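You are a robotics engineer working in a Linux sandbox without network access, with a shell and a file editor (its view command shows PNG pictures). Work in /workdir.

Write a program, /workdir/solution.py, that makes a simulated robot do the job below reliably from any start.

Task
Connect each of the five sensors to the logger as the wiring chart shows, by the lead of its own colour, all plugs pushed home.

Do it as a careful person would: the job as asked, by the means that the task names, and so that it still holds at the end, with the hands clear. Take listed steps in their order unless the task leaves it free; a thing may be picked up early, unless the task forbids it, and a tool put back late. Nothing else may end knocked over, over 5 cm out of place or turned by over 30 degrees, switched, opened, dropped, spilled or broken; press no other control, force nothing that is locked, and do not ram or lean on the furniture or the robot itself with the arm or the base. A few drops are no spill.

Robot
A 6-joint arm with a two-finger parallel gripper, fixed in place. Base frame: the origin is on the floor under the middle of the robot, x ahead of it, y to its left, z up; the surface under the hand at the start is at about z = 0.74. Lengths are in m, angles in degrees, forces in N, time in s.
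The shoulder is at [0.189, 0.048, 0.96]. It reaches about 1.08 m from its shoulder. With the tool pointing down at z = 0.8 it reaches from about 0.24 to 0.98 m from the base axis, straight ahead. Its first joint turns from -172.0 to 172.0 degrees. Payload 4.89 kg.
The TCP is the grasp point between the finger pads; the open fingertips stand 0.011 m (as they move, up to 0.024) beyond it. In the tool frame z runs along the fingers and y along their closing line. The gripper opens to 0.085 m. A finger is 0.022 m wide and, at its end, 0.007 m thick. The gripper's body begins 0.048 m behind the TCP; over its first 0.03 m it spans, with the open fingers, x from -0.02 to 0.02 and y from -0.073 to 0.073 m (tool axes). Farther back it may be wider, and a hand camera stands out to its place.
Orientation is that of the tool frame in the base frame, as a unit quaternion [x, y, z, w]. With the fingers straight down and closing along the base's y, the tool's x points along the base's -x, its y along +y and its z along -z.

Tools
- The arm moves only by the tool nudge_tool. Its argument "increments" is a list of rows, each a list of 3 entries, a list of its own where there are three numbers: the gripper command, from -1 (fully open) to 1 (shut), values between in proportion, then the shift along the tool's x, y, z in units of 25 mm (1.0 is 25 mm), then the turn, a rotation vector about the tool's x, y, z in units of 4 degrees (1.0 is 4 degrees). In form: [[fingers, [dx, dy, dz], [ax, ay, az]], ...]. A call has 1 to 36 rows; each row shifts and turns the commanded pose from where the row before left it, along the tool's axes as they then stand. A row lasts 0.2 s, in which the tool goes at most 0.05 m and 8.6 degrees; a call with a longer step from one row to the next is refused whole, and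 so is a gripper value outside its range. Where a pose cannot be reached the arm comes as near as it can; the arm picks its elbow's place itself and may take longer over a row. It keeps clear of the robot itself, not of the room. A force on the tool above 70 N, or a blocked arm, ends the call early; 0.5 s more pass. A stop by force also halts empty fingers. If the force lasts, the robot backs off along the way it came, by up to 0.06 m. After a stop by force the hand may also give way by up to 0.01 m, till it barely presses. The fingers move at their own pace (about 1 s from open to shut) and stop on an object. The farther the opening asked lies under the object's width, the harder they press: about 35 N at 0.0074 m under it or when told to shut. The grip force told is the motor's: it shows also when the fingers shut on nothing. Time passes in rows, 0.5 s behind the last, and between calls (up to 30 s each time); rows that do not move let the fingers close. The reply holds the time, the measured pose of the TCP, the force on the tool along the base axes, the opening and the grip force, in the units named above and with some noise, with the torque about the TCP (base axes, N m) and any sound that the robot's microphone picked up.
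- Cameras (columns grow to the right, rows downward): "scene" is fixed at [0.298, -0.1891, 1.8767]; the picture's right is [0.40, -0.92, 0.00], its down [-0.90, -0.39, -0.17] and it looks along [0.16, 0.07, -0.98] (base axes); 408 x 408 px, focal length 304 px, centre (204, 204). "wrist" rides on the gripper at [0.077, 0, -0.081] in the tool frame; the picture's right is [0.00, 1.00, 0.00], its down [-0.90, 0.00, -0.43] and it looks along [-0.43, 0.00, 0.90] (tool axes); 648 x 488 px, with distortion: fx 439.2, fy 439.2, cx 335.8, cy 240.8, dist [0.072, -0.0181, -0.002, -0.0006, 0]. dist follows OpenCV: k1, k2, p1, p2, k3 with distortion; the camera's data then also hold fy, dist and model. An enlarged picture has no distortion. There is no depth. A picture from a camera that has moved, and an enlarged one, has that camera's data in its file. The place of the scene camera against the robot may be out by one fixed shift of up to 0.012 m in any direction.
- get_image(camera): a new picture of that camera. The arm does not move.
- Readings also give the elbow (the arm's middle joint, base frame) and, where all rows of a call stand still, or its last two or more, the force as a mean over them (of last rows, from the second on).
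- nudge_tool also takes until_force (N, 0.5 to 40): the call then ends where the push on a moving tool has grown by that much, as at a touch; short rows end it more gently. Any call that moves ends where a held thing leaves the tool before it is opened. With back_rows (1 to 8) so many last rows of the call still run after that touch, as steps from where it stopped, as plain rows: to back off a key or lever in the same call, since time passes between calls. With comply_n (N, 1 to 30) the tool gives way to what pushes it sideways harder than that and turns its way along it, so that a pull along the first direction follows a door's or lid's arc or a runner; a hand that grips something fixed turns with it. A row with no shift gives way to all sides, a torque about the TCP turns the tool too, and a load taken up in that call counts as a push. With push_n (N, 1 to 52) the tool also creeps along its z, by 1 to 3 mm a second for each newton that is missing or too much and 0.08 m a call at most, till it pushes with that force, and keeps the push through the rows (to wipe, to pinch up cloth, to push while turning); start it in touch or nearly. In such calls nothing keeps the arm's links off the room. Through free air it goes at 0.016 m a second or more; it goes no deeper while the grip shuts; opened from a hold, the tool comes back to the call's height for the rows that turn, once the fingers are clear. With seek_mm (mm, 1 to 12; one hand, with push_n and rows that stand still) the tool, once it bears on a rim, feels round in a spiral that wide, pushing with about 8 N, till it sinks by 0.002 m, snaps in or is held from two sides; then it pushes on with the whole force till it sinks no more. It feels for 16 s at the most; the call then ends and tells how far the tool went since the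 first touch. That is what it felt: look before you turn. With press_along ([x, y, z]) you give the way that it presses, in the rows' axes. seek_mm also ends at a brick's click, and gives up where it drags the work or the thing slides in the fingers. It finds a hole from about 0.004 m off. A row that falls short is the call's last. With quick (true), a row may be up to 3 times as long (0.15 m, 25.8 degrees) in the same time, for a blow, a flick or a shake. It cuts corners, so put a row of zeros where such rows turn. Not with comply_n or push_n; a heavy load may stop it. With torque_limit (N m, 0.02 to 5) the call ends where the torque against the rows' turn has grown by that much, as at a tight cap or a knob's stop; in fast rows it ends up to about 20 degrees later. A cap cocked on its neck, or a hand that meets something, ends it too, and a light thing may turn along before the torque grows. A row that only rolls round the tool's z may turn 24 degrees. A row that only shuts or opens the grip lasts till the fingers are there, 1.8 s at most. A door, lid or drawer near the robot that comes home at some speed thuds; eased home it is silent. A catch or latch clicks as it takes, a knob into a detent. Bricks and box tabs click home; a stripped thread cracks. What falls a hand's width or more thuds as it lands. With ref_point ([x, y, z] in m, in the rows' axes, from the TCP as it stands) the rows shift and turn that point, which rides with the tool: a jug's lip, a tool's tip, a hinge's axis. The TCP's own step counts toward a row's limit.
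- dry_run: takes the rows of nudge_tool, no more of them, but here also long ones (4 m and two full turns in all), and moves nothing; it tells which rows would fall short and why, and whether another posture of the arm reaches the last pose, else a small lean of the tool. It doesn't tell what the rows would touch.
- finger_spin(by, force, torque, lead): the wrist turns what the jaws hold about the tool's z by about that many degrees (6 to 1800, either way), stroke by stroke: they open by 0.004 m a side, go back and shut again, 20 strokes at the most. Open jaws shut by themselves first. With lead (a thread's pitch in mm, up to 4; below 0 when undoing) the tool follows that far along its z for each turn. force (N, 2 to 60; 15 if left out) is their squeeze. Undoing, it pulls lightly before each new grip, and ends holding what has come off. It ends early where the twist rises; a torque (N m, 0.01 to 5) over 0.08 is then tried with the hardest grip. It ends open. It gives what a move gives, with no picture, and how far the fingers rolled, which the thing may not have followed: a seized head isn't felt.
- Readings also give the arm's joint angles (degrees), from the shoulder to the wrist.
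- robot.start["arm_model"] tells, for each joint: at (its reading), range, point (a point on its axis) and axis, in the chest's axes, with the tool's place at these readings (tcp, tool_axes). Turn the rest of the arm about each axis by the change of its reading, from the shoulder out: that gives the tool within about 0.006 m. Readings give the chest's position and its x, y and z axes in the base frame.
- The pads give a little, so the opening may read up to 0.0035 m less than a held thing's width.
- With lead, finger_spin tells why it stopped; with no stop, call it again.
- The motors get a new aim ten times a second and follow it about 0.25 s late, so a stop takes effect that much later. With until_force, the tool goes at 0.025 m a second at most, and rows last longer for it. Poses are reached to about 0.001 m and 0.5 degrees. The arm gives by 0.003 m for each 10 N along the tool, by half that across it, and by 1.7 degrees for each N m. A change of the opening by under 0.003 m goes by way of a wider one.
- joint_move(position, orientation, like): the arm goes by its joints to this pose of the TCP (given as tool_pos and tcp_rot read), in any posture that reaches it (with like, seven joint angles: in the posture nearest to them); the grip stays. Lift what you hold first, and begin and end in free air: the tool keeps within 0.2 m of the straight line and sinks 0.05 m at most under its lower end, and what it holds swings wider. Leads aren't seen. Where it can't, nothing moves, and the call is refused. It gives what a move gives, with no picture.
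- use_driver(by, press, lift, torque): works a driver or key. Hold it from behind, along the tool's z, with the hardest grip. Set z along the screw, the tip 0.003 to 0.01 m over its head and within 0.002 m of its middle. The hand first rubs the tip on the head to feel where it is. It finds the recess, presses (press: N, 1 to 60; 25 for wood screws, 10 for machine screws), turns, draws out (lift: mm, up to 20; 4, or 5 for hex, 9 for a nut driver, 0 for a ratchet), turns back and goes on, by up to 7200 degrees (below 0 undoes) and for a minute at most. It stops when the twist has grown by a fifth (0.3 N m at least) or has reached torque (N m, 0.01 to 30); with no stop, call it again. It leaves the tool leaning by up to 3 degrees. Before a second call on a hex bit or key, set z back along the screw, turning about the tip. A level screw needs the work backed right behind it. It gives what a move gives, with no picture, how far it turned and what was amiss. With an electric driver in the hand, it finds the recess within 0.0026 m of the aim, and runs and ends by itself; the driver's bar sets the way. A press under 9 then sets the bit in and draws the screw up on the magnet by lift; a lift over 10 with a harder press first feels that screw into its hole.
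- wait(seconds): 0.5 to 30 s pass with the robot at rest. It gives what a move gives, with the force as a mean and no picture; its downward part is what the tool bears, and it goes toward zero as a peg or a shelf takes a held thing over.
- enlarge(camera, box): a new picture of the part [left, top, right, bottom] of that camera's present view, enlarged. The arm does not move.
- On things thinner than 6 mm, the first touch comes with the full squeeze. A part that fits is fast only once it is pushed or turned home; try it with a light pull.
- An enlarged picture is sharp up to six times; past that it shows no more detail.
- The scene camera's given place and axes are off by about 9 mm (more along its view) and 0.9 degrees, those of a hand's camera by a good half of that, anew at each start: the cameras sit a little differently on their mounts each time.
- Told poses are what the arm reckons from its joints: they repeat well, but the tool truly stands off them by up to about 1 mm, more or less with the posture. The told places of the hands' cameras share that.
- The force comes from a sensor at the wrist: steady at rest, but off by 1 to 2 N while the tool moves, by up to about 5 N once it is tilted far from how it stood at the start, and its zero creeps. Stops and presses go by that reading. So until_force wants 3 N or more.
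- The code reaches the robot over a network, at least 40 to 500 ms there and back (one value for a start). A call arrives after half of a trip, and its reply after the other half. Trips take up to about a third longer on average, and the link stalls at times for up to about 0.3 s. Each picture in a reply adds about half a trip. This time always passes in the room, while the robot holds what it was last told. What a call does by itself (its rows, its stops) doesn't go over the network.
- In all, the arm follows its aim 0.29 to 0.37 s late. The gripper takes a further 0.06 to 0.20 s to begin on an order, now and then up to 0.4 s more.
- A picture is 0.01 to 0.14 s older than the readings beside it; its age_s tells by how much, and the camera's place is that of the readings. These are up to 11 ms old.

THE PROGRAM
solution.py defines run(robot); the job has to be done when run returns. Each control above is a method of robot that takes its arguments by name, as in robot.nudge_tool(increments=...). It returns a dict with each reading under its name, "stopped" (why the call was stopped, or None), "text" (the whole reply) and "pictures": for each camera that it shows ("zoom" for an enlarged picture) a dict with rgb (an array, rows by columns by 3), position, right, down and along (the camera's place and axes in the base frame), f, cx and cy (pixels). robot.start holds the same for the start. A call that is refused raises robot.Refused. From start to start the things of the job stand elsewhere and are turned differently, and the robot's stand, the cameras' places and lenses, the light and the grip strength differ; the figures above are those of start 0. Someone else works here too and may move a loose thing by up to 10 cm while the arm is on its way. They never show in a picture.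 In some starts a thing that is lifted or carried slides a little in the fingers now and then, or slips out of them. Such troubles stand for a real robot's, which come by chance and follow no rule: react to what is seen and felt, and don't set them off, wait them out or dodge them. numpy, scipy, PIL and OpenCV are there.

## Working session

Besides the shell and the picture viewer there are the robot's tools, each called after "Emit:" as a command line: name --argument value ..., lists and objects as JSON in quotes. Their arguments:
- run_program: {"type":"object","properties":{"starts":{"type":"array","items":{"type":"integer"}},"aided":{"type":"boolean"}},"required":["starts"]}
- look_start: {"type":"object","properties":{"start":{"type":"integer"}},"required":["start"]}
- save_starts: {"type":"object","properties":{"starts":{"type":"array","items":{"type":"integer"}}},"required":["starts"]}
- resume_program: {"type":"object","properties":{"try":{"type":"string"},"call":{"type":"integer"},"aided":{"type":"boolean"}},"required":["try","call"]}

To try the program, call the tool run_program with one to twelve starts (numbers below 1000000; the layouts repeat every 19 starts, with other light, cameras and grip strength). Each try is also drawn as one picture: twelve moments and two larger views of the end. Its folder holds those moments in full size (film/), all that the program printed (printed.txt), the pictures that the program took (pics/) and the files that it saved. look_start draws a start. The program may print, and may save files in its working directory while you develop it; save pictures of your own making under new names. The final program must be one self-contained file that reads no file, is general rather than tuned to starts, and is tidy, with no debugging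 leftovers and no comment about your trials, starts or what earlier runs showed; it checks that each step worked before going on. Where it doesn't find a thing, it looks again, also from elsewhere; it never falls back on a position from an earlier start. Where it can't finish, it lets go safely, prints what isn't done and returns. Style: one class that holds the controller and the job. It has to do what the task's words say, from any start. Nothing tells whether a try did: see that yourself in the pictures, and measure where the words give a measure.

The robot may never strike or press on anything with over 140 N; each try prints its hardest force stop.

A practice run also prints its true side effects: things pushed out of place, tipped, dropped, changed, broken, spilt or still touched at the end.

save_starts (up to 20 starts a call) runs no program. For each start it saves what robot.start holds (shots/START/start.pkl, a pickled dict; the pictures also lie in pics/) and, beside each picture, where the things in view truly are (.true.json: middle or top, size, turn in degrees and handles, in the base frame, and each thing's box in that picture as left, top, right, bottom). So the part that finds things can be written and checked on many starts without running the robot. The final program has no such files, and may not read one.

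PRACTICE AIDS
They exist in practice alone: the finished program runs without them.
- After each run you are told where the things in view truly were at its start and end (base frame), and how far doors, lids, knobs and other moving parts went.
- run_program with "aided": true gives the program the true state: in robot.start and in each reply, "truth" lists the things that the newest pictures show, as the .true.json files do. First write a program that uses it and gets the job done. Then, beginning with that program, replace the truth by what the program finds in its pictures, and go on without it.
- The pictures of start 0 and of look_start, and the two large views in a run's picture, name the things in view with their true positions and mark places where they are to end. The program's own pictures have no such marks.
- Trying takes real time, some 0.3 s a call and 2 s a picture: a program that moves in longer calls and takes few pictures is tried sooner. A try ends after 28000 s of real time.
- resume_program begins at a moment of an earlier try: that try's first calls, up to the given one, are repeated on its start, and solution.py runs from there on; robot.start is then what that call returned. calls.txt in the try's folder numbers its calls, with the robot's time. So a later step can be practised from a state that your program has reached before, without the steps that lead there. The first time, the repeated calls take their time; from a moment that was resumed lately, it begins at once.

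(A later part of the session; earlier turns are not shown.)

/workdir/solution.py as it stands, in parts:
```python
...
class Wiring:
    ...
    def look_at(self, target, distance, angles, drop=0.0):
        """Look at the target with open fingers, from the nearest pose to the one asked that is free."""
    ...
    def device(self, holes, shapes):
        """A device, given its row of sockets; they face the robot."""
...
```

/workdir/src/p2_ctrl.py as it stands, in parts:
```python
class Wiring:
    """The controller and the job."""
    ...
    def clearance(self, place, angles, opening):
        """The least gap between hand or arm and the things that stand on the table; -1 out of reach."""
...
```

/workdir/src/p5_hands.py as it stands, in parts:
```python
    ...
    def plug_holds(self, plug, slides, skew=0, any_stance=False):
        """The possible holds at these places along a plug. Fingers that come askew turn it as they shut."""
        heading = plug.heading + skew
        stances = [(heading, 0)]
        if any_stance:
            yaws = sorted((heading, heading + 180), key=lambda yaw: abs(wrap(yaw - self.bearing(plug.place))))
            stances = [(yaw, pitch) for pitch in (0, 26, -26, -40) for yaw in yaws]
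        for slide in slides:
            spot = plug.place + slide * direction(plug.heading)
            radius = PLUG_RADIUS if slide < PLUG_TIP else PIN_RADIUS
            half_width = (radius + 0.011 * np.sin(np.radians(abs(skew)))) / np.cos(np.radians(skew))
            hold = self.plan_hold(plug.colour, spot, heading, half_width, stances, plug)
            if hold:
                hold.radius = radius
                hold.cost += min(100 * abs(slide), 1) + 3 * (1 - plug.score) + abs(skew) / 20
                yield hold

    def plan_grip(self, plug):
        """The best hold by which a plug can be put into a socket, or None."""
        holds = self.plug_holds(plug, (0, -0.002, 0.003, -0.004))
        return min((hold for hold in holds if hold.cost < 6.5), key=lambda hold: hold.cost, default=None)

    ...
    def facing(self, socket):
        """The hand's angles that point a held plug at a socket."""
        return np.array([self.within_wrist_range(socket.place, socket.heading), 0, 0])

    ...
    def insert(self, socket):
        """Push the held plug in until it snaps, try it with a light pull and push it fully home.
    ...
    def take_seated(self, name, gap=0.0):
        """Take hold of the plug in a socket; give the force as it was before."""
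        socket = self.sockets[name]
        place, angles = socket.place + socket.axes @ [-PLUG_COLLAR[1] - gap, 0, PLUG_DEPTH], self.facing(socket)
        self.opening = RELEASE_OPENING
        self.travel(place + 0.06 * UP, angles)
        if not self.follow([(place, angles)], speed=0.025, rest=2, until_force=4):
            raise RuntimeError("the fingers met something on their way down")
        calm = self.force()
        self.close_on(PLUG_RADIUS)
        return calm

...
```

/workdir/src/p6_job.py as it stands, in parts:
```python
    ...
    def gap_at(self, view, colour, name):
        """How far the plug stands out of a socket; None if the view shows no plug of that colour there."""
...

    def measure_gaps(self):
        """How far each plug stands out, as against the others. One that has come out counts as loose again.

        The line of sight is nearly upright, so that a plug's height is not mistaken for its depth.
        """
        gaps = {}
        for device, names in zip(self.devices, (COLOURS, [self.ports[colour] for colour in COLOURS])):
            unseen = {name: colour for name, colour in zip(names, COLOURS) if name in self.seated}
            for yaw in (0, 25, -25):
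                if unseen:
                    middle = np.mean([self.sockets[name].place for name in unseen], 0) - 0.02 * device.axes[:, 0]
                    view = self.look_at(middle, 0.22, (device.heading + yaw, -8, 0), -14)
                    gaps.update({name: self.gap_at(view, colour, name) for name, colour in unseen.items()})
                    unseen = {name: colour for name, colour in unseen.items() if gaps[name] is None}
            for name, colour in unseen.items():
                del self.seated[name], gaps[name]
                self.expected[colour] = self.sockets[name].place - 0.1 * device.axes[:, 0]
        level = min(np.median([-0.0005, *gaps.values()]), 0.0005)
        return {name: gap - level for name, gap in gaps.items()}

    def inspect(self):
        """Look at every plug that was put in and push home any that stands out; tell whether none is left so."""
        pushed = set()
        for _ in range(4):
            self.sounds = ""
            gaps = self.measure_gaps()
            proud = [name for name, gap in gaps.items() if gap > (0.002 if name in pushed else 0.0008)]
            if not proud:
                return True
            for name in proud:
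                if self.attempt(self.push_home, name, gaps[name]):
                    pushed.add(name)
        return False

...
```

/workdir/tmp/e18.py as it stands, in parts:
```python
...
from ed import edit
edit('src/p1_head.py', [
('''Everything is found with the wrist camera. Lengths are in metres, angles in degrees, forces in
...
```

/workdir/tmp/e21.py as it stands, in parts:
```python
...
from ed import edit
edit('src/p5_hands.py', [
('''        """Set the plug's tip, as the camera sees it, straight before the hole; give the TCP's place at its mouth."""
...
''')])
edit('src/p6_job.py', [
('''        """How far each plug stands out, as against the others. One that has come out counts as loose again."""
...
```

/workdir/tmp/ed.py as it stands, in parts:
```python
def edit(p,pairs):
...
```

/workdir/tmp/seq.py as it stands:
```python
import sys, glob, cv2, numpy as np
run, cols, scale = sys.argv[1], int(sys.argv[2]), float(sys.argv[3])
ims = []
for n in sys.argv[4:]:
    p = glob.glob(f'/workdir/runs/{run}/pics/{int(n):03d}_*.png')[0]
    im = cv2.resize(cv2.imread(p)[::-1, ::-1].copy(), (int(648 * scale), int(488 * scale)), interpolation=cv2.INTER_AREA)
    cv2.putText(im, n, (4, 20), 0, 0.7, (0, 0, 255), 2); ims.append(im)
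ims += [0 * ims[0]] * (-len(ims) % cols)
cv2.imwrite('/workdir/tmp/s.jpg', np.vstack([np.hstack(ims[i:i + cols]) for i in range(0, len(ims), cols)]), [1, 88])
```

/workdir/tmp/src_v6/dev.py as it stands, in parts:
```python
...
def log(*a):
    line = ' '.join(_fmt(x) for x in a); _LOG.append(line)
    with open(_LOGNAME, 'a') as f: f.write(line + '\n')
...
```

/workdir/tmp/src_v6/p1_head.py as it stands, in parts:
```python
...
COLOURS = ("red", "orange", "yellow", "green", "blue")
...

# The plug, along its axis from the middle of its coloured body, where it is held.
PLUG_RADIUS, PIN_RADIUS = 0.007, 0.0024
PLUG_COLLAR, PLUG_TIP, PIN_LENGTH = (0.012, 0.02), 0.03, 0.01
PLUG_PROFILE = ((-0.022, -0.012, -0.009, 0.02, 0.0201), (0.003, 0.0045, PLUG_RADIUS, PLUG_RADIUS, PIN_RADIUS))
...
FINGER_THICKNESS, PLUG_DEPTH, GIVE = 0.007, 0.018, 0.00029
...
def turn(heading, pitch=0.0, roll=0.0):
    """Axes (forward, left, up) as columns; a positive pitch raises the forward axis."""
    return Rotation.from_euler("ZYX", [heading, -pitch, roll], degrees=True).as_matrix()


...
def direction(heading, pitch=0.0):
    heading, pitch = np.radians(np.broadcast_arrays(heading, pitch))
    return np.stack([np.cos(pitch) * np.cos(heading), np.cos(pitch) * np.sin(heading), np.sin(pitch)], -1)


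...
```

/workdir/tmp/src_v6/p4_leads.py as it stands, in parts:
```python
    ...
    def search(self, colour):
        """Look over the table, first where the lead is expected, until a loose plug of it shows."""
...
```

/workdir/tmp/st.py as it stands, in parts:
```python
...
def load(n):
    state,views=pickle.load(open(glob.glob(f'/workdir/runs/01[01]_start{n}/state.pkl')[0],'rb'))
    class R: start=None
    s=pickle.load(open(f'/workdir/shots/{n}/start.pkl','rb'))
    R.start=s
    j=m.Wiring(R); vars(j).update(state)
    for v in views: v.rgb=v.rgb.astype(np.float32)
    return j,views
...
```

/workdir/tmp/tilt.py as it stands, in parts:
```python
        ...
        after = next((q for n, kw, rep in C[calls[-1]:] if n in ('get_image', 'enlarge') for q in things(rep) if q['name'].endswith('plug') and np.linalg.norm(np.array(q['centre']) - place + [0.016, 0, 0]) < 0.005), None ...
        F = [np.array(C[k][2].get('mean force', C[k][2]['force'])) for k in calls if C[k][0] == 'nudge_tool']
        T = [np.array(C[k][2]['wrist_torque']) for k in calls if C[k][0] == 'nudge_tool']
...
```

```bash
cd /workdir && for a in 102:360 102:395 102:432 105:82; do s=${a%:*}; n=${a#*:}; echo "== $a"; head -$n runs/020_start$s/log.txt | tail -32 | grep -E "^(> insert|< held_plug|> lay_out|> carry|PRINT|    #[0-9]+ enlarge|> take_hold)" | sed -E 's/place=\[[^]]*\] heading=\S+ pitch=\S+//' | cut -c1-150; done; python3 - <<'EOF'
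import pickle, numpy as np, re
def things(rep):
    T = rep.get('truth') or []
    return T['things'] if isinstance(T, dict) else T
for s, lines in ((102, (360, 395, 432)), (105, (82,))):
    L = open(f'/workdir/runs/020_start{s}/log.txt').read().split('\n'); C = pickle.load(open(f'/workdir/runs/020_start{s}/rec.pkl', 'rb'))
    for n in lines:
        for k in [int(l.split()[0][1:]) for l in L[n - 36:n] if 'enlarge' in l and l.startswith('    #')]:
            tool = np.array(C[k - 1][2]['tool_pos']); q = min((q for q in things(C[k][2]) if q['name'].endswith('plug')), key=lambda q: np.linalg.norm(q['centre'] - tool + [0, 0, .018]))
            print(s, k, q['name'], 'tilt', q['tilt'] - 90, 'off', ((q['centre'] - tool) * 1000).round(0), 'grip', C[k - 1][2]['gripper_force'], C[k - 1][2]['opening'], tool)
EOF
```

```text
== 102:360
    #246 enlarge pic39
< held_plug [] = [{ score=0.9259 offset=[ 0.0004 -0.0001 -0.0184] tilt=[-0.5639  1.4133  0.    ]}, <view 39>] (0.4s)
> carry [3] 
> insert [{place=[ 0.5399 -0.2734  0.788 ] heading=-0.3542}] 
    #254 enlarge pic40
< held_plug [] = [{ score=0.9088 offset=[-0.     -0.0001 -0.0176] tilt=[-0.2369  1.3111  0.    ]}, <view 40>] (0.4s)
> insert [{place=[ 0.5399 -0.2734  0.788 ] heading=-0.3542}] 
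    #267 enlarge pic41
PRINT Trouble: the plug sits badly in the fingers.
== 102:395
> take_hold [{colour=orange spot=[ 0.4585 -0.4441  0.7469] end=[ 0.4585 -0.4441  0.7469] tail=0 radius=0.007 place=[ 0.4585 -0.4441  0.7633] angles=[4
    #285 enlarge pic44
< held_plug [] = [{ score=0.9257 offset=[-0.0001 -0.0007 -0.0175] tilt=[ 0.3704 11.2262  0.    ]}, <view 44>] (0.4s)
> carry [3] 
> insert [{place=[ 0.5399 -0.2734  0.788 ] heading=-0.3542}] 
    #291 enlarge pic45
< held_plug [] = [{ score=0.9421 offset=[-0.0007 -0.0002 -0.0166] tilt=[-0.1662 11.55    0.    ]}, <view 45>] (0.4s)
PRINT Trouble: the plug sits badly in the fingers.
== 102:432
> take_hold [{colour=orange spot=[ 0.5213 -0.4671  0.7471] end=[ 0.5213 -0.4671  0.7471] tail=0 radius=0.007 place=[ 0.5213 -0.4671  0.7633] angles=[4
    #309 enlarge pic48
< held_plug [] = [{ score=0.9208 offset=[-0.0014 -0.0004 -0.0167] tilt=[-1.0125 12.0518  0.    ]}, <view 48>] (0.4s)
> carry [3] 
> insert [{place=[ 0.5399 -0.2734  0.788 ] heading=-0.3542}] 
    #317 enlarge pic49
< held_plug [] = [{ score=0.879 offset=[-0.0012 -0.0003 -0.0191] tilt=[ 0.0952 10.7819  0.    ]}, <view 49>] (0.4s)
PRINT Trouble: the plug sits badly in the fingers.
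== 105:82
> take_hold [{colour=red spot=[0.7375 0.2276 0.7475] end=[0.7375 0.2276 0.7475] tail=0 radius=0.007 place=[0.7375 0.2276 0.7635] angles=[10.2935  0.  
    #46 enlarge pic18
< held_plug [] = [{ score=0.9039 offset=[-0.0006  0.0007 -0.017 ] tilt=[0.1576 4.8925 0.    ]}, <view 18>] (0.4s)
> lay_out [] 
> insert [{place=[ 0.6396 -0.182   0.7887] heading=0.08928}] 
    #63 enlarge pic19
< held_plug [] = [{ score=0.9105 offset=[-0.0004  0.001  -0.0176] tilt=[-0.1369 13.437   0.    ]}, <view 19>] (0.4s)
PRINT Trouble: the plug sits badly in the fingers.
102 246 orange plug tilt 0 off [  3.  -1. -17.] grip 20.0 0.014 [0.4091 0.1756 0.8045]
102 254 orange plug tilt 1 off [  4.   0. -17.] grip 19.6 0.0135 [ 0.4933 -0.2733  0.8059]
102 267 orange plug tilt 4 off [ -5.  -1. -17.] grip 19.4 0.0135 [ 0.4941 -0.2725  0.8061]
102 285 orange plug tilt 10 off [  1.   2. -15.] grip 19.6 0.0135 [ 0.4586 -0.4446  0.8043]
102 291 orange plug tilt 10 off [  3.  -0. -15.] grip 20.3 0.0135 [ 0.4935 -0.2728  0.8059]
102 309 orange plug tilt 12 off [  1.   1. -15.] grip 19.7 0.0135 [ 0.5218 -0.4671  0.804 ]
102 317 orange plug tilt 9 off [  2.  -0. -18.] grip 19.6 0.014 [ 0.4936 -0.2727  0.8059]
105 46 red plug tilt 4 off [  3.  -0. -18.] grip 24.7 0.0139 [0.7371 0.2283 0.8045]
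105 63 red plug tilt 11 off [  2.  -1. -17.] grip 24.9 0.0136 [ 0.5935 -0.1822  0.8072]
```

```bash
cd /workdir && head -360 runs/020_start102/log.txt | tail -24 | grep -E "#|seek|< insert" | sed -E 's/nudge_tool//; s/ +/ /g' | cut -c1-150; python3 - <<'EOF'
import glob, subprocess
ps = sorted((int(p.split('/')[-1].split('_')[0]) for p in glob.glob('/workdir/runs/020_start102/pics/*.png') if '000_' not in p))
subprocess.run(['python3', '/workdir/tmp/seq.py', '020_start102', '4', '0.55'] + [str(ps[i - 1]) for i in (40, 41, 42, 43, 44, 45, 47, 51)])
EOF
```

```text
 #251 6 {until_force:4.5} t 554.9 [ 0.4445 -0.2734 0.8497] F [-1.1 0.9 -0.5] op 0.0135 20.3 
 #252 3 {until_force:4.5} t 557.4 [ 0.4853 -0.2727 0.8401] F [-1.7 0.1 -0.7] op 0.0135 20.4 
 #253 5 t 559.3 [ 0.4933 -0.2733 0.8059] F [-0.6 -0.31 0.64] op 0.0135 19.6 
 #254 enlarge pic40
 #255 4 t 561.6 [ 0.502 -0.2732 0.8046] F [-1.33 -0.17 0.16] op 0.0135 19.3 
 #256 6 t 563.7 [ 0.5134 -0.2731 0.8045] F [-5.65 0.68 1.56] op 0.0135 20 
 #257 5 t 565.6 [ 0.5199 -0.2729 0.8033] F [-21. -1.67 1.68] op 0.0135 20.1 
 #258 3 t 567.1 [ 0.5206 -0.2729 0.8035] F [-21.86 -0.3 1.21] op 0.0135 19.8 
 #259 3 t 568.5 [ 0.5219 -0.273 0.8036] F [-21.62 -1.63 0.19] op 0.0135 20 
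 #260 3 t 570 [ 0.523 -0.2731 0.8034] F [-21.44 0.49 0.62] op 0.0135 20 
 #261 3 t 571.5 [ 0.524 -0.273 0.8035] F [-22.01 0.8 0.82] op 0.0135 19.7 
 #262 3 t 573 [ 0.5249 -0.2727 0.8035] F [-22.56 0.02 0.71] op 0.0135 19.9 
 #263 3 t 574.4 [ 0.525 -0.2728 0.8035] F [-23.38 1.22 1.06] op 0.0135 20.1 
 #264 3 t 575.9 [ 0.5251 -0.2727 0.8036] F [-25.69 -0.24 0.87] op 0.0135 19.5 
 #265 12 t 579.1 [ 0.494 -0.2727 0.8041] F [-0.39 0.26 -0.54] op 0.0135 19.7 
< insert = False (0.4s)
 #266 3 t 580.6 [ 0.4941 -0.2725 0.8061] F [-0.61 0.17 -0.8 ] op 0.0135 19.4 
 #267 enlarge pic41
```

View /workdir/tmp/s.jpg

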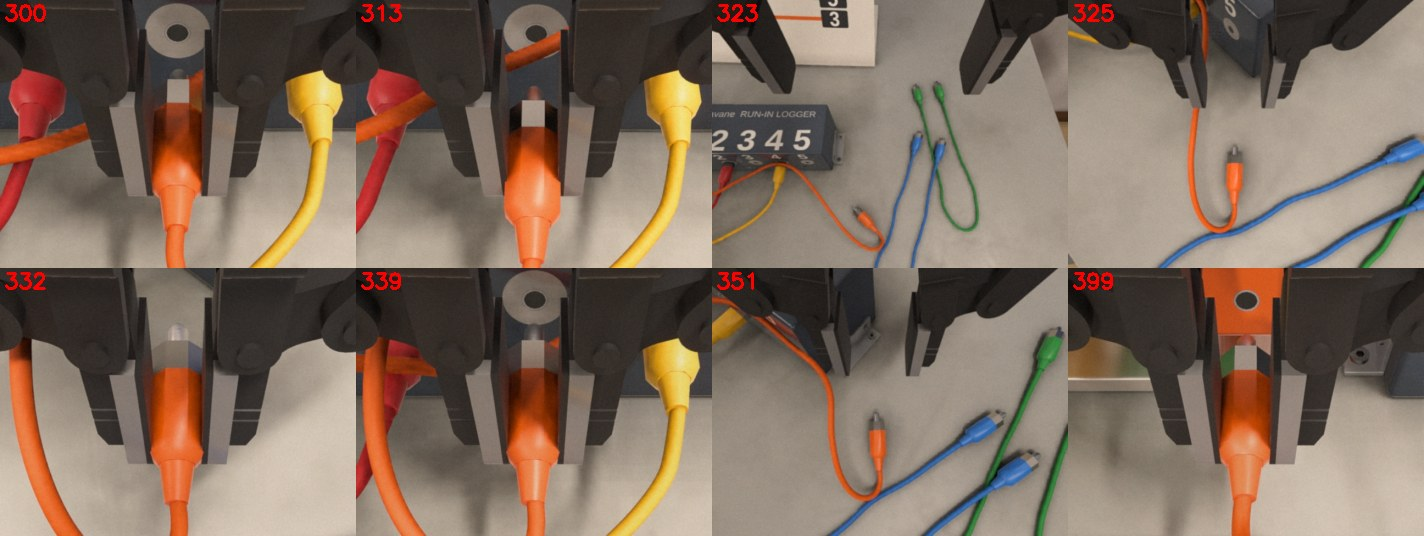

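```bash
cd /workdir; cat > tmp/t23.py <<'EOF'
import sys, pickle, glob, re, numpy as np
sys.path.insert(0, '/workdir'); import solution as S
from types import SimpleNamespace
st = pickle.load(open('/workdir/runs/020_start102/state.pkl', 'rb'))[0]
j = S.Wiring(SimpleNamespace(start=pickle.load(open('/workdir/shots/0/start.pkl', 'rb')))); w = j.wrist; vars(j).update(st); j.wrist = w
for name in (3, 'yellow'):
    s = j.sockets[name]; out = []
    for off in (-0.006, -0.003, -0.001, 0, 0.002, 0.003, 0.005):
        best = None
        for tilt in range(0, 29):
            ang = j.facing(s) - [0, max(tilt - 5, 0), 0]; tip = np.array([off, 0, -0.017]) + 0.03 * S.direction(0, tilt)
            if j.clearance(s.place - S.turn(*ang) @ tip + 0.01 * s.axes[:, 0], ang, 0.0135) > -0.002: best = tilt
            else: break
        out.append((off * 1000, best))
    print(name, out)
rows = []
for f in glob.glob('/workdir/runs/0[12][670]_*/log.txt'):
    if '010_' in f: continue
    L = open(f).read().split('\n'); lay = False; t0 = None
    for i, l in enumerate(L):
        if l.startswith('> take_hold'): lay = False; t0 = None
        if l.startswith('LAY'): lay = True
        if l.startswith('< held_plug'):
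            t = float(re.search(r'tilt=\[\s*\S+\s+(\S+)', l).group(1)); o = float(re.search(r'offset=\[\s*(\S+)', l).group(1))
            g = float(next(re.search(r' op \S+ (\S+)', m).group(1) for m in L[i::-1] if ' op ' in m))
            if t0 is None: t0 = t
            elif lay: rows.append((g, t - t0, t, o * 1000)); lay = False
A = np.array(rows)
for lo, hi in ((15, 21), (21, 24), (24, 28), (28, 45)):
    s = (A[:, 0] >= lo) & (A[:, 0] < hi)
    if s.any(): print('grip', lo, hi, 'n', s.sum(), 'creep pct', np.percentile(A[s, 1], [50, 75, 90, 100]).round(1), 'tilt>10:', (A[s, 2] > 10).sum(), 'off %.1f' % A[s, 3].mean())
EOF
python3 tmp/t23.py
```

```text
3 [(-6.0, 5), (-3.0, 6), (-1.0, 9), (0, 11), (2.0, 14), (3.0, 16), (5.0, 20)]
yellow [(-6.0, 23), (-3.0, 28), (-1.0, 28), (0, 28), (2.0, 28), (3.0, 28), (5.0, 28)]
grip 15 21 n 13 creep pct [ 1.2  2.4  7.5 10.7] tilt>10: 2 off -0.0
grip 21 24 n 6 creep pct [ 7.1  7.9 11.  14.1] tilt>10: 2 off -0.5
grip 24 28 n 36 creep pct [ 0.9  2.9  5.1 22.3] tilt>10: 3 off 0.1
grip 28 45 n 111 creep pct [ 0.8  1.9  3.7 10.7] tilt>10: 2 off 0.0
```

```bash
cd /workdir && cat > tmp/e22.py <<'EOF'
import sys
sys.path.insert(0, 'tmp')
from ed import edit
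edit('src/p1_head.py', [
('''# The plug, along its axis from the middle of its coloured body, where it is held.
PLUG_RADIUS, PIN_RADIUS = 0.007, 0.0024
''', '''# The plug, along its axis from the middle of its coloured body. Held a little behind that, at
# PLUG_GRIP, it leaves the hand room to lean before a device.
PLUG_RADIUS, PIN_RADIUS, PLUG_GRIP = 0.007, 0.0024, -0.003
''')])
edit('src/p5_hands.py', [
('''min(100 * abs(slide), 1)''', '''min(100 * abs(slide - PLUG_GRIP), 1)'''),
('''self.plug_holds(plug, (0, -0.002, 0.003, -0.004))''', '''self.plug_holds(plug, PLUG_GRIP + np.array([0, -0.0015, 0.003, 0.006]))'''),
('''        place, angles = socket.place + socket.axes @ [-PLUG_COLLAR[1] - gap, 0, PLUG_DEPTH], self.facing(socket)
''', '''        place = socket.place + socket.axes @ [PLUG_GRIP - PLUG_COLLAR[1] - gap, 0, PLUG_DEPTH]
        angles = self.facing(socket)
''')])
edit('src/p6_job.py', [
(('''    def measure_gaps(self):''', '''    def inspect(self):'''), '''    def measure_gaps(self, device, names):
        """How far each plug of a device stands out, as against the others. One that is out counts as loose again.

        The line of sight is nearly upright, so that a plug's height is not mistaken for its depth.
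        """
        gaps, unseen = {}, {name: colour for name, colour in zip(names, COLOURS) if name in self.seated}
        for yaw in (0, 25, -25):
            if unseen:
                middle = np.mean([self.sockets[name].place for name in unseen], 0) - 0.02 * device.axes[:, 0]
                view = self.look_at(middle, 0.22, (device.heading + yaw, -8, 0), -14)
                gaps.update({name: self.gap_at(view, colour, name) for name, colour in unseen.items()})
                unseen = {name: colour for name, colour in unseen.items() if gaps[name] is None}
        for name, colour in unseen.items():
            del self.seated[name], gaps[name]
            self.expected[colour] = self.sockets[name].place - 0.1 * device.axes[:, 0]
        level = min(np.median([-0.0005, *gaps.values()]), 0.0005)
        return {name: gap - level for name, gap in gaps.items()}

'''),
('''        pushed = set()
        for _ in range(4):
            self.sounds = ""
            gaps = self.measure_gaps()
''', '''        (sensors, logger), ports, pushed = self.devices, [self.ports[colour] for colour in COLOURS], set()
        for _ in range(4):
            self.sounds = ""
            gaps = {**self.measure_gaps(sensors, COLOURS), **self.measure_gaps(logger, ports)}
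''')])
EOF
python3 tmp/e22.py && ./build.sh final && python3 tmp/lint.py; awk 'length>120{print FILENAME": "FNR": "length}' solution.py; rm -rf tmp/src_v7; cp -r src tmp/src_v7
```

```text
1597 solution.py
once: ['run', '__init__']
attrs never read: {None}
self attrs undefined: set() | clash: set()
```

Emit:
run_program --starts '[200,201,202,203,204,205,206,207,208,209,210,211]' --aided false

```text
start 200: the program ran to its end; ended at 836 s after 407 calls; force stops 0; side effects: none; picture: runs/021_start200/film.png
truly, at the start (base frame, m): red lead middle [0.601, 0.179, 0.743]; red plug middle [0.741, 0.227, 0.747], turned -79.0 degrees; red plug middle [0.749, 0.184, 0.747], turned -80.0 degrees; blue lead middle [0.7, -0.459, 0.743]; blue plug middle [0.847, -0.476, 0.747], turned -106.0 degrees; blue plug middle [0.836, -0.519, 0.747], turned -101.0 degrees; yellow lead middle [0.654, 0.325, 0.743]; yellow plug middle [0.802, 0.32, 0.747], turned -100.0 degrees; yellow plug middle [0.794, 0.277, 0.747], turned -100.0 degrees; green lead middle [0.649, -0.592, 0.743]; green plug middle [0.797, -0.591, 0.747], turned -98.0 degrees; green plug middle [0.791, -0.635, 0.747], turned -98.0 degrees; orange lead middle [0.598, -0.441, 0.745]; orange plug middle [0.742, -0.399, 0.747], turned -79.0 degrees; orange plug middle [0.741, -0.425, 0.747], turned -72.0 degrees
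truly, at the end (base frame, m): red lead middle [0.524, -0.034, 0.766]; red plug middle [0.624, -0.183, 0.788], turned -90.0 degrees; red plug middle [0.624, 0.118, 0.788], turned -90.0 degrees; blue lead middle [0.501, -0.045, 0.765]; blue plug middle [0.624, -0.144, 0.788], turned -90.0 degrees; blue plug middle [0.624, 0.074, 0.788], turned -90.0 degrees; yellow lead middle [0.533, -0.117, 0.773]; yellow plug middle [0.624, 0.03, 0.788], turned -89.0 degrees; yellow plug middle [0.624, -0.263, 0.787], turned -90.0 degrees; green lead middle [0.517, -0.159, 0.771]; green plug middle [0.624, -0.302, 0.788], turned -90.0 degrees; green plug middle [0.624, -0.014, 0.788], turned -90.0 degrees; orange lead middle [0.515, -0.11, 0.763]; orange plug middle [0.624, -0.058, 0.788], turned -90.0 degrees; orange plug middle [0.623, -0.222, 0.787], turned -92.0 degrees; wiring chart middle [0.884, -0.126, 0.873], turned -87.0 degrees
Trouble: the lead slipped out of the fingers.
All five leads are connected.

start 201: the program ran to its end; ended at 967 s after 376 calls; force stops 0; side effects: none; picture: runs/021_start201/film.png
truly, at the start (base frame, m): red lead middle [0.619, 0.223, 0.743]; red plug middle [0.767, 0.228, 0.747], turned -96.0 degrees; red plug middle [0.762, 0.184, 0.747], turned -96.0 degrees; blue lead middle [0.617, -0.397, 0.744]; blue plug middle [0.757, -0.449, 0.747], turned -125.0 degrees; blue plug middle [0.731, -0.484, 0.747], turned -125.0 degrees; yellow lead middle [0.565, 0.371, 0.743]; yellow plug middle [0.709, 0.334, 0.747], turned -113.0 degrees; yellow plug middle [0.692, 0.294, 0.747], turned -113.0 degrees; green lead middle [0.551, -0.495, 0.743]; green plug middle [0.688, -0.549, 0.747], turned -120.0 degrees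; green plug middle [0.666, -0.587, 0.747], turned -120.0 degrees; orange lead middle [0.471, -0.393, 0.743]; orange plug middle [0.619, -0.392, 0.747], turned -98.0 degrees; orange plug middle [0.613, -0.436, 0.747], turned -98.0 degrees; wiring chart middle [0.841, -0.091, 0.873], turned -82.0 degrees
truly, at the end (base frame, m): red lead middle [0.436, -0.034, 0.771]; red plug middle [0.524, 0.118, 0.788], turned -89.0 degrees; red plug middle [0.524, -0.183, 0.788], turned -90.0 degrees; blue lead middle [0.413, -0.03, 0.759]; blue plug middle [0.524, -0.144, 0.788], turned -90.0 degrees; blue plug middle [0.524, 0.074, 0.788], turned -90.0 degrees; yellow lead middle [0.402, -0.106, 0.77]; yellow plug middle [0.524, -0.263, 0.788], turned -90.0 degrees; yellow plug middle [0.524, 0.03, 0.788], turned -90.0 degrees; green lead middle [0.425, -0.156, 0.775]; green plug middle [0.524, -0.014, 0.788], turned 90.0 degrees; green plug middle [0.524, -0.302, 0.788], turned -90.0 degrees; orange lead middle [0.411, -0.119, 0.765]; orange plug middle [0.524, -0.058, 0.788], turned -90.0 degrees; orange plug middle [0.524, -0.223, 0.788], turned -90.0 degrees; wiring chart middle [0.841, -0.091, 0.873], turned -82.0 degrees
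All five leads are connected.

start 202: the program ran to its end; ended at 836 s after 399 calls; force stops 0; side effects: none; picture: runs/021_start202/film.png
truly, at the start (base frame, m): red lead middle [0.739, 0.193, 0.743]; red plug middle [0.884, 0.162, 0.747], turned -110.0 degrees; blue lead middle [0.552, -0.58, 0.744]; blue plug middle [0.685, -0.513, 0.747], turned -67.0 degrees; blue plug middle [0.701, -0.57, 0.748], turned -78.0 degrees; yellow lead middle [0.573, 0.298, 0.743]; yellow plug middle [0.721, 0.305, 0.747], turned -96.0 degrees; yellow plug middle [0.716, 0.261, 0.747], turned -96.0 degrees; green lead middle [0.696, -0.563, 0.743]; green plug middle [0.844, -0.58, 0.747], turned -106.0 degrees; green plug middle [0.832, -0.621, 0.747], turned -104.0 degrees; orange lead middle [0.63, -0.419, 0.743]; orange plug middle [0.775, -0.449, 0.747], turned -110.0 degrees; orange plug middle [0.76, -0.491, 0.747], turned -110.0 degrees
truly, at the end (base frame, m): red lead middle [0.531, -0.084, 0.769]; red plug middle [0.624, 0.068, 0.788], turned -89.0 degrees; red plug middle [0.624, -0.233, 0.788], turned 90.0 degrees; blue lead middle [0.504, -0.085, 0.767]; blue plug middle [0.624, -0.194, 0.788], turned -90.0 degrees; blue plug middle [0.624, 0.024, 0.788], turned -90.0 degrees; yellow lead middle [0.519, -0.165, 0.768]; yellow plug middle [0.624, -0.312, 0.788], turned -90.0 degrees; yellow plug middle [0.624, -0.02, 0.788], turned -90.0 degrees; green lead middle [0.526, -0.206, 0.776]; green plug middle [0.624, -0.064, 0.788], turned -90.0 degrees; green plug middle [0.624, -0.352, 0.788], turned -112.0 degrees; orange lead middle [0.497, -0.188, 0.76]; orange plug middle [0.624, -0.273, 0.788], turned -90.0 degrees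; orange plug middle [0.624, -0.108, 0.788], turned -90.0 degrees; wiring chart middle [0.905, -0.158, 0.873], turned -86.0 degrees
All five leads are connected.

start 203: the program ran to its end; ended at 882 s after 378 calls; force stops 0; side effects: none; picture: runs/021_start203/film.png
truly, at the start (base frame, m): red lead middle [0.467, 0.278, 0.743]; red plug middle [0.615, 0.271, 0.747], turned -101.0 degrees; red plug middle [0.606, 0.228, 0.747], turned -101.0 degrees; blue lead middle [0.548, -0.459, 0.743]; blue plug middle [0.692, -0.423, 0.747], turned -84.0 degrees; blue plug middle [0.696, -0.467, 0.747], turned -84.0 degrees; yellow lead middle [0.454, 0.429, 0.743]; yellow plug middle [0.596, 0.387, 0.747], turned -115.0 degrees; yellow plug middle [0.578, 0.347, 0.747], turned -115.0 degrees; green lead middle [0.588, -0.604, 0.743]; green plug middle [0.718, -0.532, 0.747], turned -70.0 degrees; green plug middle [0.733, -0.573, 0.747], turned -70.0 degrees; orange lead middle [0.474, -0.394, 0.743]; orange plug middle [0.606, -0.326, 0.747], turned -71.0 degrees; orange plug middle [0.62, -0.368, 0.747], turned -71.0 degrees
truly, at the end (base frame, m): red lead middle [0.375, 0.016, 0.765]; red plug middle [0.474, -0.133, 0.788], turned -90.0 degrees; red plug middle [0.474, 0.168, 0.788], turned -90.0 degrees; blue lead middle [0.352, 0.006, 0.765]; blue plug middle [0.474, -0.094, 0.788], turned -90.0 degrees; blue plug middle [0.474, 0.124, 0.788], turned -90.0 degrees; yellow lead middle [0.37, -0.066, 0.768]; yellow plug middle [0.474, -0.213, 0.788], turned -90.0 degrees; yellow plug middle [0.474, 0.08, 0.788], turned -90.0 degrees; green lead middle [0.368, -0.109, 0.77]; green plug middle [0.474, -0.252, 0.788], turned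 -90.0 degrees; green plug middle [0.474, 0.036, 0.788], turned -90.0 degrees; orange lead middle [0.366, -0.06, 0.762]; orange plug middle [0.474, -0.008, 0.788], turned -90.0 degrees; orange plug middle [0.474, -0.173, 0.788], turned -91.0 degrees; wiring chart middle [0.823, -0.128, 0.873], turned -82.0 degrees
All five leads are connected.

start 204: the program ran to its end; ended at 811 s after 379 calls; force stops 0; side effects: none; picture: runs/021_start204/film.png
truly, at the start (base frame, m): red lead middle [0.535, 0.175, 0.743]; red plug middle [0.686, 0.158, 0.747], turned -121.0 degrees; red plug middle [0.663, 0.12, 0.747], turned -121.0 degrees; blue lead middle [0.366, -0.537, 0.743]; blue plug middle [0.51, -0.503, 0.747], turned -85.0 degrees; blue plug middle [0.514, -0.547, 0.747], turned -85.0 degrees; yellow lead middle [0.407, 0.281, 0.743]; yellow plug middle [0.552, 0.246, 0.747], turned -112.0 degrees; yellow plug middle [0.535, 0.205, 0.747], turned -112.0 degrees; green lead middle [0.492, -0.67, 0.743]; green plug middle [0.624, -0.602, 0.747], turned -71.0 degrees; green plug middle [0.638, -0.644, 0.747], turned -71.0 degrees; orange lead middle [0.539, -0.467, 0.743]; orange plug middle [0.663, -0.405, 0.747], turned -56.0 degrees; orange plug middle [0.688, -0.442, 0.747], turned -56.0 degrees
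truly, at the end (base frame, m): red lead middle [0.374, -0.083, 0.767]; red plug middle [0.474, -0.233, 0.788], turned -91.0 degrees; red plug middle [0.474, 0.068, 0.788], turned -90.0 degrees; blue lead middle [0.354, -0.085, 0.768]; blue plug middle [0.474, -0.194, 0.788], turned -90.0 degrees; blue plug middle [0.474, 0.024, 0.788], turned -90.0 degrees; yellow lead middle [0.382, -0.167, 0.779]; yellow plug middle [0.474, -0.02, 0.788], turned -89.0 degrees; yellow plug middle [0.474, -0.313, 0.788], turned -90.0 degrees; green lead middle [0.375, -0.207, 0.779]; green plug middle [0.474, -0.064, 0.788], turned 90.0 degrees; green plug middle [0.474, -0.352, 0.788], turned -90.0 degrees; orange lead middle [0.35, -0.179, 0.763]; orange plug middle [0.474, -0.108, 0.788], turned 90.0 degrees; orange plug middle [0.474, -0.273, 0.788], turned -90.0 degrees; wiring chart middle [0.75, -0.137, 0.873], turned -83.0 degrees
All five leads are connected.

start 205: the program ran to its end; ended at 809 s after 380 calls; force stops 0; side effects: none; picture: runs/021_start205/film.png
truly, at the start (base frame, m): red lead middle [0.568, 0.167, 0.743]; red plug middle [0.702, 0.195, 0.747], turned -68.0 degrees; red plug middle [0.718, 0.154, 0.747], turned -69.0 degrees; blue lead middle [0.613, -0.43, 0.743]; blue plug middle [0.762, -0.46, 0.747], turned -124.0 degrees; blue plug middle [0.737, -0.496, 0.747], turned -124.0 degrees; yellow lead middle [0.443, 0.292, 0.743]; yellow plug middle [0.584, 0.338, 0.747], turned -80.0 degrees; yellow plug middle [0.591, 0.295, 0.747], turned -80.0 degrees; green lead middle [0.596, -0.578, 0.743]; green plug middle [0.74, -0.543, 0.747], turned -85.0 degrees; green plug middle [0.744, -0.587, 0.747], turned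 -85.0 degrees; orange lead middle [0.462, -0.358, 0.743]; orange plug middle [0.612, -0.354, 0.747], turned -103.0 degrees; orange plug middle [0.602, -0.397, 0.747], turned -103.0 degrees; wiring chart middle [0.718, -0.097, 0.873], turned -85.0 degrees
truly, at the end (base frame, m): red lead middle [0.375, -0.034, 0.766]; red plug middle [0.474, -0.184, 0.788], turned -90.0 degrees; red plug middle [0.474, 0.118, 0.788], turned -90.0 degrees; blue lead middle [0.355, -0.036, 0.763]; blue plug middle [0.474, -0.144, 0.788], turned -90.0 degrees; blue plug middle [0.474, 0.074, 0.788], turned -90.0 degrees; yellow lead middle [0.381, -0.117, 0.773]; yellow plug middle [0.474, 0.029, 0.788], turned -89.0 degrees; yellow plug middle [0.473, -0.263, 0.787], turned -90.0 degrees; green lead middle [0.375, -0.158, 0.778]; green plug middle [0.474, -0.014, 0.788], turned 90.0 degrees; green plug middle [0.474, -0.302, 0.788], turned -90.0 degrees; orange lead middle [0.348, -0.136, 0.757]; orange plug middle [0.474, -0.223, 0.788], turned -90.0 degrees; orange plug middle [0.474, -0.058, 0.787], turned -90.0 degrees; wiring chart middle [0.718, -0.097, 0.873], turned -85.0 degrees
All five leads are connected.

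start 206: the program ran to its end; ended at 792 s after 378 calls; force stops 0; side effects: none; picture: runs/021_start206/film.png
truly, at the start (base frame, m): red lead middle [0.667, 0.308, 0.744]; red plug middle [0.803, 0.25, 0.747], turned -122.0 degrees; red plug middle [0.784, 0.217, 0.747], turned -124.0 degrees; blue lead middle [0.491, -0.396, 0.743]; blue plug middle [0.636, -0.364, 0.747], turned -86.0 degrees; blue plug middle [0.639, -0.408, 0.747], turned -86.0 degrees; yellow lead middle [0.689, 0.314, 0.744]; yellow plug middle [0.819, 0.386, 0.747], turned -70.0 degrees; yellow plug middle [0.834, 0.345, 0.747], turned -70.0 degrees; green lead middle [0.586, -0.651, 0.743]; green plug middle [0.71, -0.57, 0.747], turned -65.0 degrees; green plug middle [0.728, -0.61, 0.747], turned -66.0 degrees; orange lead middle [0.568, -0.364, 0.743]; orange plug middle [0.711, -0.352, 0.747], turned -84.0 degrees; orange plug middle [0.716, -0.396, 0.747], turned -84.0 degrees
truly, at the end (base frame, m): red lead middle [0.467, 0.017, 0.771]; red plug middle [0.574, -0.134, 0.787], turned -90.0 degrees; red plug middle [0.574, 0.168, 0.788], turned -90.0 degrees; blue lead middle [0.47, 0.012, 0.768]; blue plug middle [0.574, 0.124, 0.788], turned -90.0 degrees; blue plug middle [0.574, -0.094, 0.788], turned -91.0 degrees; yellow lead middle [0.455, -0.055, 0.768]; yellow plug middle [0.574, -0.213, 0.788], turned -91.0 degrees; yellow plug middle [0.574, 0.08, 0.788], turned -90.0 degrees; green lead middle [0.471, -0.11, 0.776]; green plug middle [0.574, 0.036, 0.788], turned 91.0 degrees; green plug middle [0.574, -0.252, 0.788], turned -90.0 degrees; orange lead middle [0.45, -0.082, 0.765]; orange plug middle [0.574, -0.008, 0.788],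 turned 90.0 degrees; orange plug middle [0.573, -0.173, 0.787], turned -90.0 degrees; wiring chart middle [0.917, -0.166, 0.873], turned -75.0 degrees
All five leads are connected.

start 207: the program ran to its end; ended at 821 s after 381 calls; force stops 0; side effects: none; picture: runs/021_start207/film.png
truly, at the start (base frame, m): red lead middle [0.566, 0.178, 0.743]; red plug middle [0.709, 0.186, 0.747], turned -95.0 degrees; red plug middle [0.714, 0.144, 0.747], turned -93.0 degrees; blue lead middle [0.587, -0.483, 0.743]; blue plug middle [0.727, -0.522, 0.747], turned -116.0 degrees; blue plug middle [0.714, -0.565, 0.747], turned -114.0 degrees; yellow lead middle [0.587, 0.24, 0.744]; yellow plug middle [0.722, 0.305, 0.747], turned -72.0 degrees; yellow plug middle [0.732, 0.263, 0.747], turned -76.0 degrees; green lead middle [0.457, -0.737, 0.743]; green plug middle [0.581, -0.656, 0.747], turned -66.0 degrees; green plug middle [0.599, -0.697, 0.747], turned -66.0 degrees; orange lead middle [0.478, -0.375, 0.744]; orange plug middle [0.608, -0.447, 0.747], turned -128.0 degrees; orange plug middle [0.583, -0.481, 0.747], turned -124.0 degrees
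truly, at the end (base frame, m): red lead middle [0.405, -0.089, 0.768]; red plug middle [0.524, -0.233, 0.788], turned -90.0 degrees; red plug middle [0.524, 0.068, 0.788], turned -90.0 degrees; blue lead middle [0.406, -0.097, 0.764]; blue plug middle [0.524, -0.194, 0.788], turned -90.0 degrees; blue plug middle [0.524, 0.024, 0.788], turned -90.0 degrees; yellow lead middle [0.431, -0.167, 0.774]; yellow plug middle [0.524, -0.313, 0.787], turned -173.0 degrees; yellow plug middle [0.524, -0.02, 0.788], turned 90.0 degrees; green lead middle [0.434, -0.202, 0.775]; green plug middle [0.524, -0.064, 0.788], turned -90.0 degrees; green plug middle [0.524, -0.352, 0.788], turned -90.0 degrees; orange lead middle [0.417, -0.163, 0.764]; orange plug middle [0.524, -0.108, 0.788], turned -90.0 degrees; orange plug middle [0.524, -0.273, 0.788], turned -91.0 degrees; wiring chart middle [0.828, -0.165, 0.873], turned -95.0 degrees
All five leads are connected.

start 208: the program ran to its end; ended at 801 s after 372 calls; force stops 0; side effects: none; picture: runs/021_start208/film.png
truly, at the start (base frame, m): red lead middle [0.555, 0.064, 0.743]; red plug middle [0.687, 0.071, 0.747], turned -71.0 degrees; red plug middle [0.701, 0.03, 0.747], turned -71.0 degrees; blue lead middle [0.593, -0.606, 0.743]; blue plug middle [0.734, -0.561, 0.747], turned -81.0 degrees; blue plug middle [0.741, -0.605, 0.747], turned -81.0 degrees; yellow lead middle [0.521, 0.157, 0.743]; yellow plug middle [0.669, 0.165, 0.747], turned -96.0 degrees; yellow plug middle [0.665, 0.121, 0.747], turned -96.0 degrees; green lead middle [0.482, -0.683, 0.743]; green plug middle [0.63, -0.685, 0.747], turned -99.0 degrees; green plug middle [0.623, -0.729, 0.747], turned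 -99.0 degrees; orange lead middle [0.593, -0.302, 0.756]; orange plug middle [0.64, -0.412, 0.747], turned -128.0 degrees; orange plug middle [0.613, -0.446, 0.747], turned -128.0 degrees
truly, at the end (base frame, m): red lead middle [0.377, -0.133, 0.763]; red plug middle [0.473, -0.283, 0.787], turned -90.0 degrees; blue lead middle [0.353, -0.137, 0.767]; blue plug middle [0.473, -0.244, 0.787], turned -90.0 degrees; blue plug middle [0.474, -0.026, 0.788], turned -90.0 degrees; yellow lead middle [0.375, -0.216, 0.773]; yellow plug middle [0.474, -0.07, 0.787], turned -89.0 degrees; yellow plug middle [0.474, -0.363, 0.788], turned 89.0 degrees; green lead middle [0.365, -0.259, 0.772]; green plug middle [0.474, -0.402, 0.788], turned -90.0 degrees; green plug middle [0.474, -0.114, 0.788], turned -90.0 degrees; orange lead middle [0.357, -0.234, 0.762]; orange plug middle [0.474, -0.323, 0.788], turned -90.0 degrees; orange plug middle [0.474, -0.158, 0.788], turned -90.0 degrees; wiring chart middle [0.831, -0.315, 0.873], turned -90.0 degrees
All five leads are connected.

start 209: the program ran to its end; ended at 1210 s after 520 calls; force stops 0; side effects: none; picture: runs/021_start209/film.png
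truly, at the start (base frame, m): red lead middle [0.649, 0.148, 0.743]; red plug middle [0.772, 0.134, 0.747], turned -72.0 degrees; red plug middle [0.786, 0.092, 0.747], turned -72.0 degrees; blue lead middle [0.521, -0.459, 0.744]; blue plug middle [0.666, -0.487, 0.748], turned -117.0 degrees; blue plug middle [0.655, -0.522, 0.747], turned -111.0 degrees; yellow lead middle [0.587, 0.328, 0.743]; yellow plug middle [0.735, 0.344, 0.747], turned -93.0 degrees; yellow plug middle [0.733, 0.3, 0.747], turned -93.0 degrees; green lead middle [0.63, -0.486, 0.743]; green plug middle [0.773, -0.526, 0.747], turned -97.0 degrees; orange lead middle [0.411, -0.36, 0.743]; orange plug middle [0.556, -0.384, 0.747], turned -107.0 degrees; orange plug middle [0.549, -0.404, 0.747], turned -99.0 degrees; wiring chart middle [0.859, -0.225, 0.873], turned -102.0 degrees
truly, at the end (base frame, m): red lead middle [0.428, -0.036, 0.762]; red plug middle [0.524, -0.183, 0.787], turned -91.0 degrees; red plug middle [0.524, 0.118, 0.788], turned -89.0 degrees; blue lead middle [0.419, -0.051, 0.779]; blue plug middle [0.524, -0.144, 0.788], turned 90.0 degrees; blue plug middle [0.524, 0.074, 0.788], turned 90.0 degrees; yellow lead middle [0.428, -0.116, 0.771]; yellow plug middle [0.524, 0.03, 0.788], turned -89.0 degrees; yellow plug middle [0.524, -0.262, 0.788], turned 65.0 degrees; green lead middle [0.456, -0.129, 0.786]; green plug middle [0.524, -0.302, 0.788], turned -91.0 degrees; green plug middle [0.523, -0.015, 0.787], turned -89.0 degrees; orange lead middle [0.399, -0.142, 0.758]; orange plug middle [0.524, -0.223, 0.788], turned -90.0 degrees; orange plug middle [0.524, -0.058, 0.787], turned -90.0 degrees; wiring chart middle [0.859, -0.225, 0.873], turned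 -102.0 degrees
Trouble: the lead caught on something.
Trouble: the lead caught on something.
Trouble: the fingers did not shut on the lead alone.
Trouble: the lead caught on something.
All five leads are connected.

start 210: the program ran to its end; ended at 847 s after 410 calls; force stops 0; side effects: none; picture: runs/021_start210/film.png
truly, at the start (base frame, m): red lead middle [0.506, 0.059, 0.743]; red plug middle [0.658, 0.063, 0.747], turned -97.0 degrees; red plug middle [0.645, 0.021, 0.747], turned -94.0 degrees; blue lead middle [0.496, -0.689, 0.744]; blue plug middle [0.638, -0.634, 0.747], turned -74.0 degrees; blue plug middle [0.639, -0.68, 0.747], turned -72.0 degrees; yellow lead middle [0.387, 0.073, 0.744]; yellow plug middle [0.533, 0.102, 0.747], turned -90.0 degrees; yellow plug middle [0.535, 0.057, 0.747], turned -87.0 degrees; green lead middle [0.596, -0.654, 0.743]; green plug middle [0.735, -0.7, 0.747], turned -113.0 degrees; green plug middle [0.717, -0.74, 0.747], turned -114.0 degrees; orange lead middle [0.522, -0.532, 0.743]; orange plug middle [0.669, -0.514, 0.747], turned -92.0 degrees; orange plug middle [0.668, -0.558, 0.747], turned -92.0 degrees
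truly, at the end (base frame, m): red lead middle [0.376, -0.182, 0.765]; red plug middle [0.474, -0.333, 0.788], turned -90.0 degrees; red plug middle [0.474, -0.032, 0.788], turned -90.0 degrees; blue lead middle [0.365, -0.181, 0.771]; blue plug middle [0.474, -0.076, 0.788], turned -90.0 degrees; blue plug middle [0.474, -0.294, 0.788], turned -90.0 degrees; yellow lead middle [0.372, -0.266, 0.766]; yellow plug middle [0.474, -0.413, 0.788], turned -90.0 degrees; yellow plug middle [0.474, -0.12, 0.788], turned -90.0 degrees; green lead middle [0.368, -0.309, 0.77]; green plug middle [0.474, -0.452, 0.788], turned -90.0 degrees; green plug middle [0.474, -0.164, 0.788], turned -90.0 degrees; orange lead middle [0.347, -0.285, 0.761]; orange plug middle [0.474, -0.373, 0.788], turned -91.0 degrees; orange plug middle [0.474, -0.208, 0.788], turned -90.0 degrees; wiring chart middle [0.79, -0.268, 0.873], turned -99.0 degrees
All five leads are connected.

start 211: the program ran to its end; ended at 1192 s after 550 calls; force stops 0; side effects: none; picture: runs/021_start211/film.png
truly, at the start (base frame, m): red lead middle [0.665, 0.224, 0.743]; red plug middle [0.815, 0.228, 0.747], turned -101.0 degrees; red plug middle [0.807, 0.185, 0.747], turned -94.0 degrees; blue lead middle [0.816, -0.466, 0.746]; blue plug middle [0.92, -0.365, 0.747], turned -52.0 degrees; blue plug middle [0.947, -0.399, 0.747], turned -52.0 degrees; yellow lead middle [0.582, 0.253, 0.743]; yellow plug middle [0.7, 0.333, 0.747], turned -75.0 degrees; yellow plug middle [0.741, 0.266, 0.748], turned -72.0 degrees; green lead middle [0.714, -0.522, 0.744]; green plug middle [0.856, -0.537, 0.747], turned -105.0 degrees; green plug middle [0.855, -0.582, 0.747], turned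 -106.0 degrees; orange lead middle [0.691, -0.453, 0.744]; orange plug middle [0.839, -0.43, 0.747], turned -89.0 degrees; orange plug middle [0.834, -0.474, 0.747], turned -94.0 degrees; wiring chart middle [0.921, -0.074, 0.873], turned -95.0 degrees
truly, at the end (base frame, m): red lead middle [0.582, -0.037, 0.771]; red plug middle [0.674, -0.183, 0.788], turned -153.0 degrees; red plug middle [0.674, 0.118, 0.788], turned 90.0 degrees; blue lead middle [0.563, -0.035, 0.771]; blue plug middle [0.674, 0.074, 0.788], turned -90.0 degrees; blue plug middle [0.674, -0.144, 0.788], turned 90.0 degrees; yellow lead middle [0.579, -0.115, 0.77]; yellow plug middle [0.674, 0.03, 0.788], turned -90.0 degrees; yellow plug middle [0.674, -0.263, 0.788], turned 90.0 degrees; green lead middle [0.584, -0.152, 0.776]; green plug middle [0.674, -0.014, 0.788], turned -90.0 degrees; green plug middle [0.674, -0.302, 0.788], turned -91.0 degrees; orange lead middle [0.554, -0.124, 0.769]; orange plug middle [0.674, -0.058, 0.788], turned -90.0 degrees; orange plug middle [0.674, -0.223, 0.788], turned -90.0 degrees; wiring chart middle [0.921, -0.074, 0.873], turned -95.0 degrees
Trouble: the fingers did not shut on the lead alone.
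Trouble: the fingers did not shut on the lead alone.
Trouble: the fingers did not shut on the lead alone.
Trouble: there is no room for the fingers.
Trouble: the fingers did not shut on the lead alone.
All five leads are connected.
```

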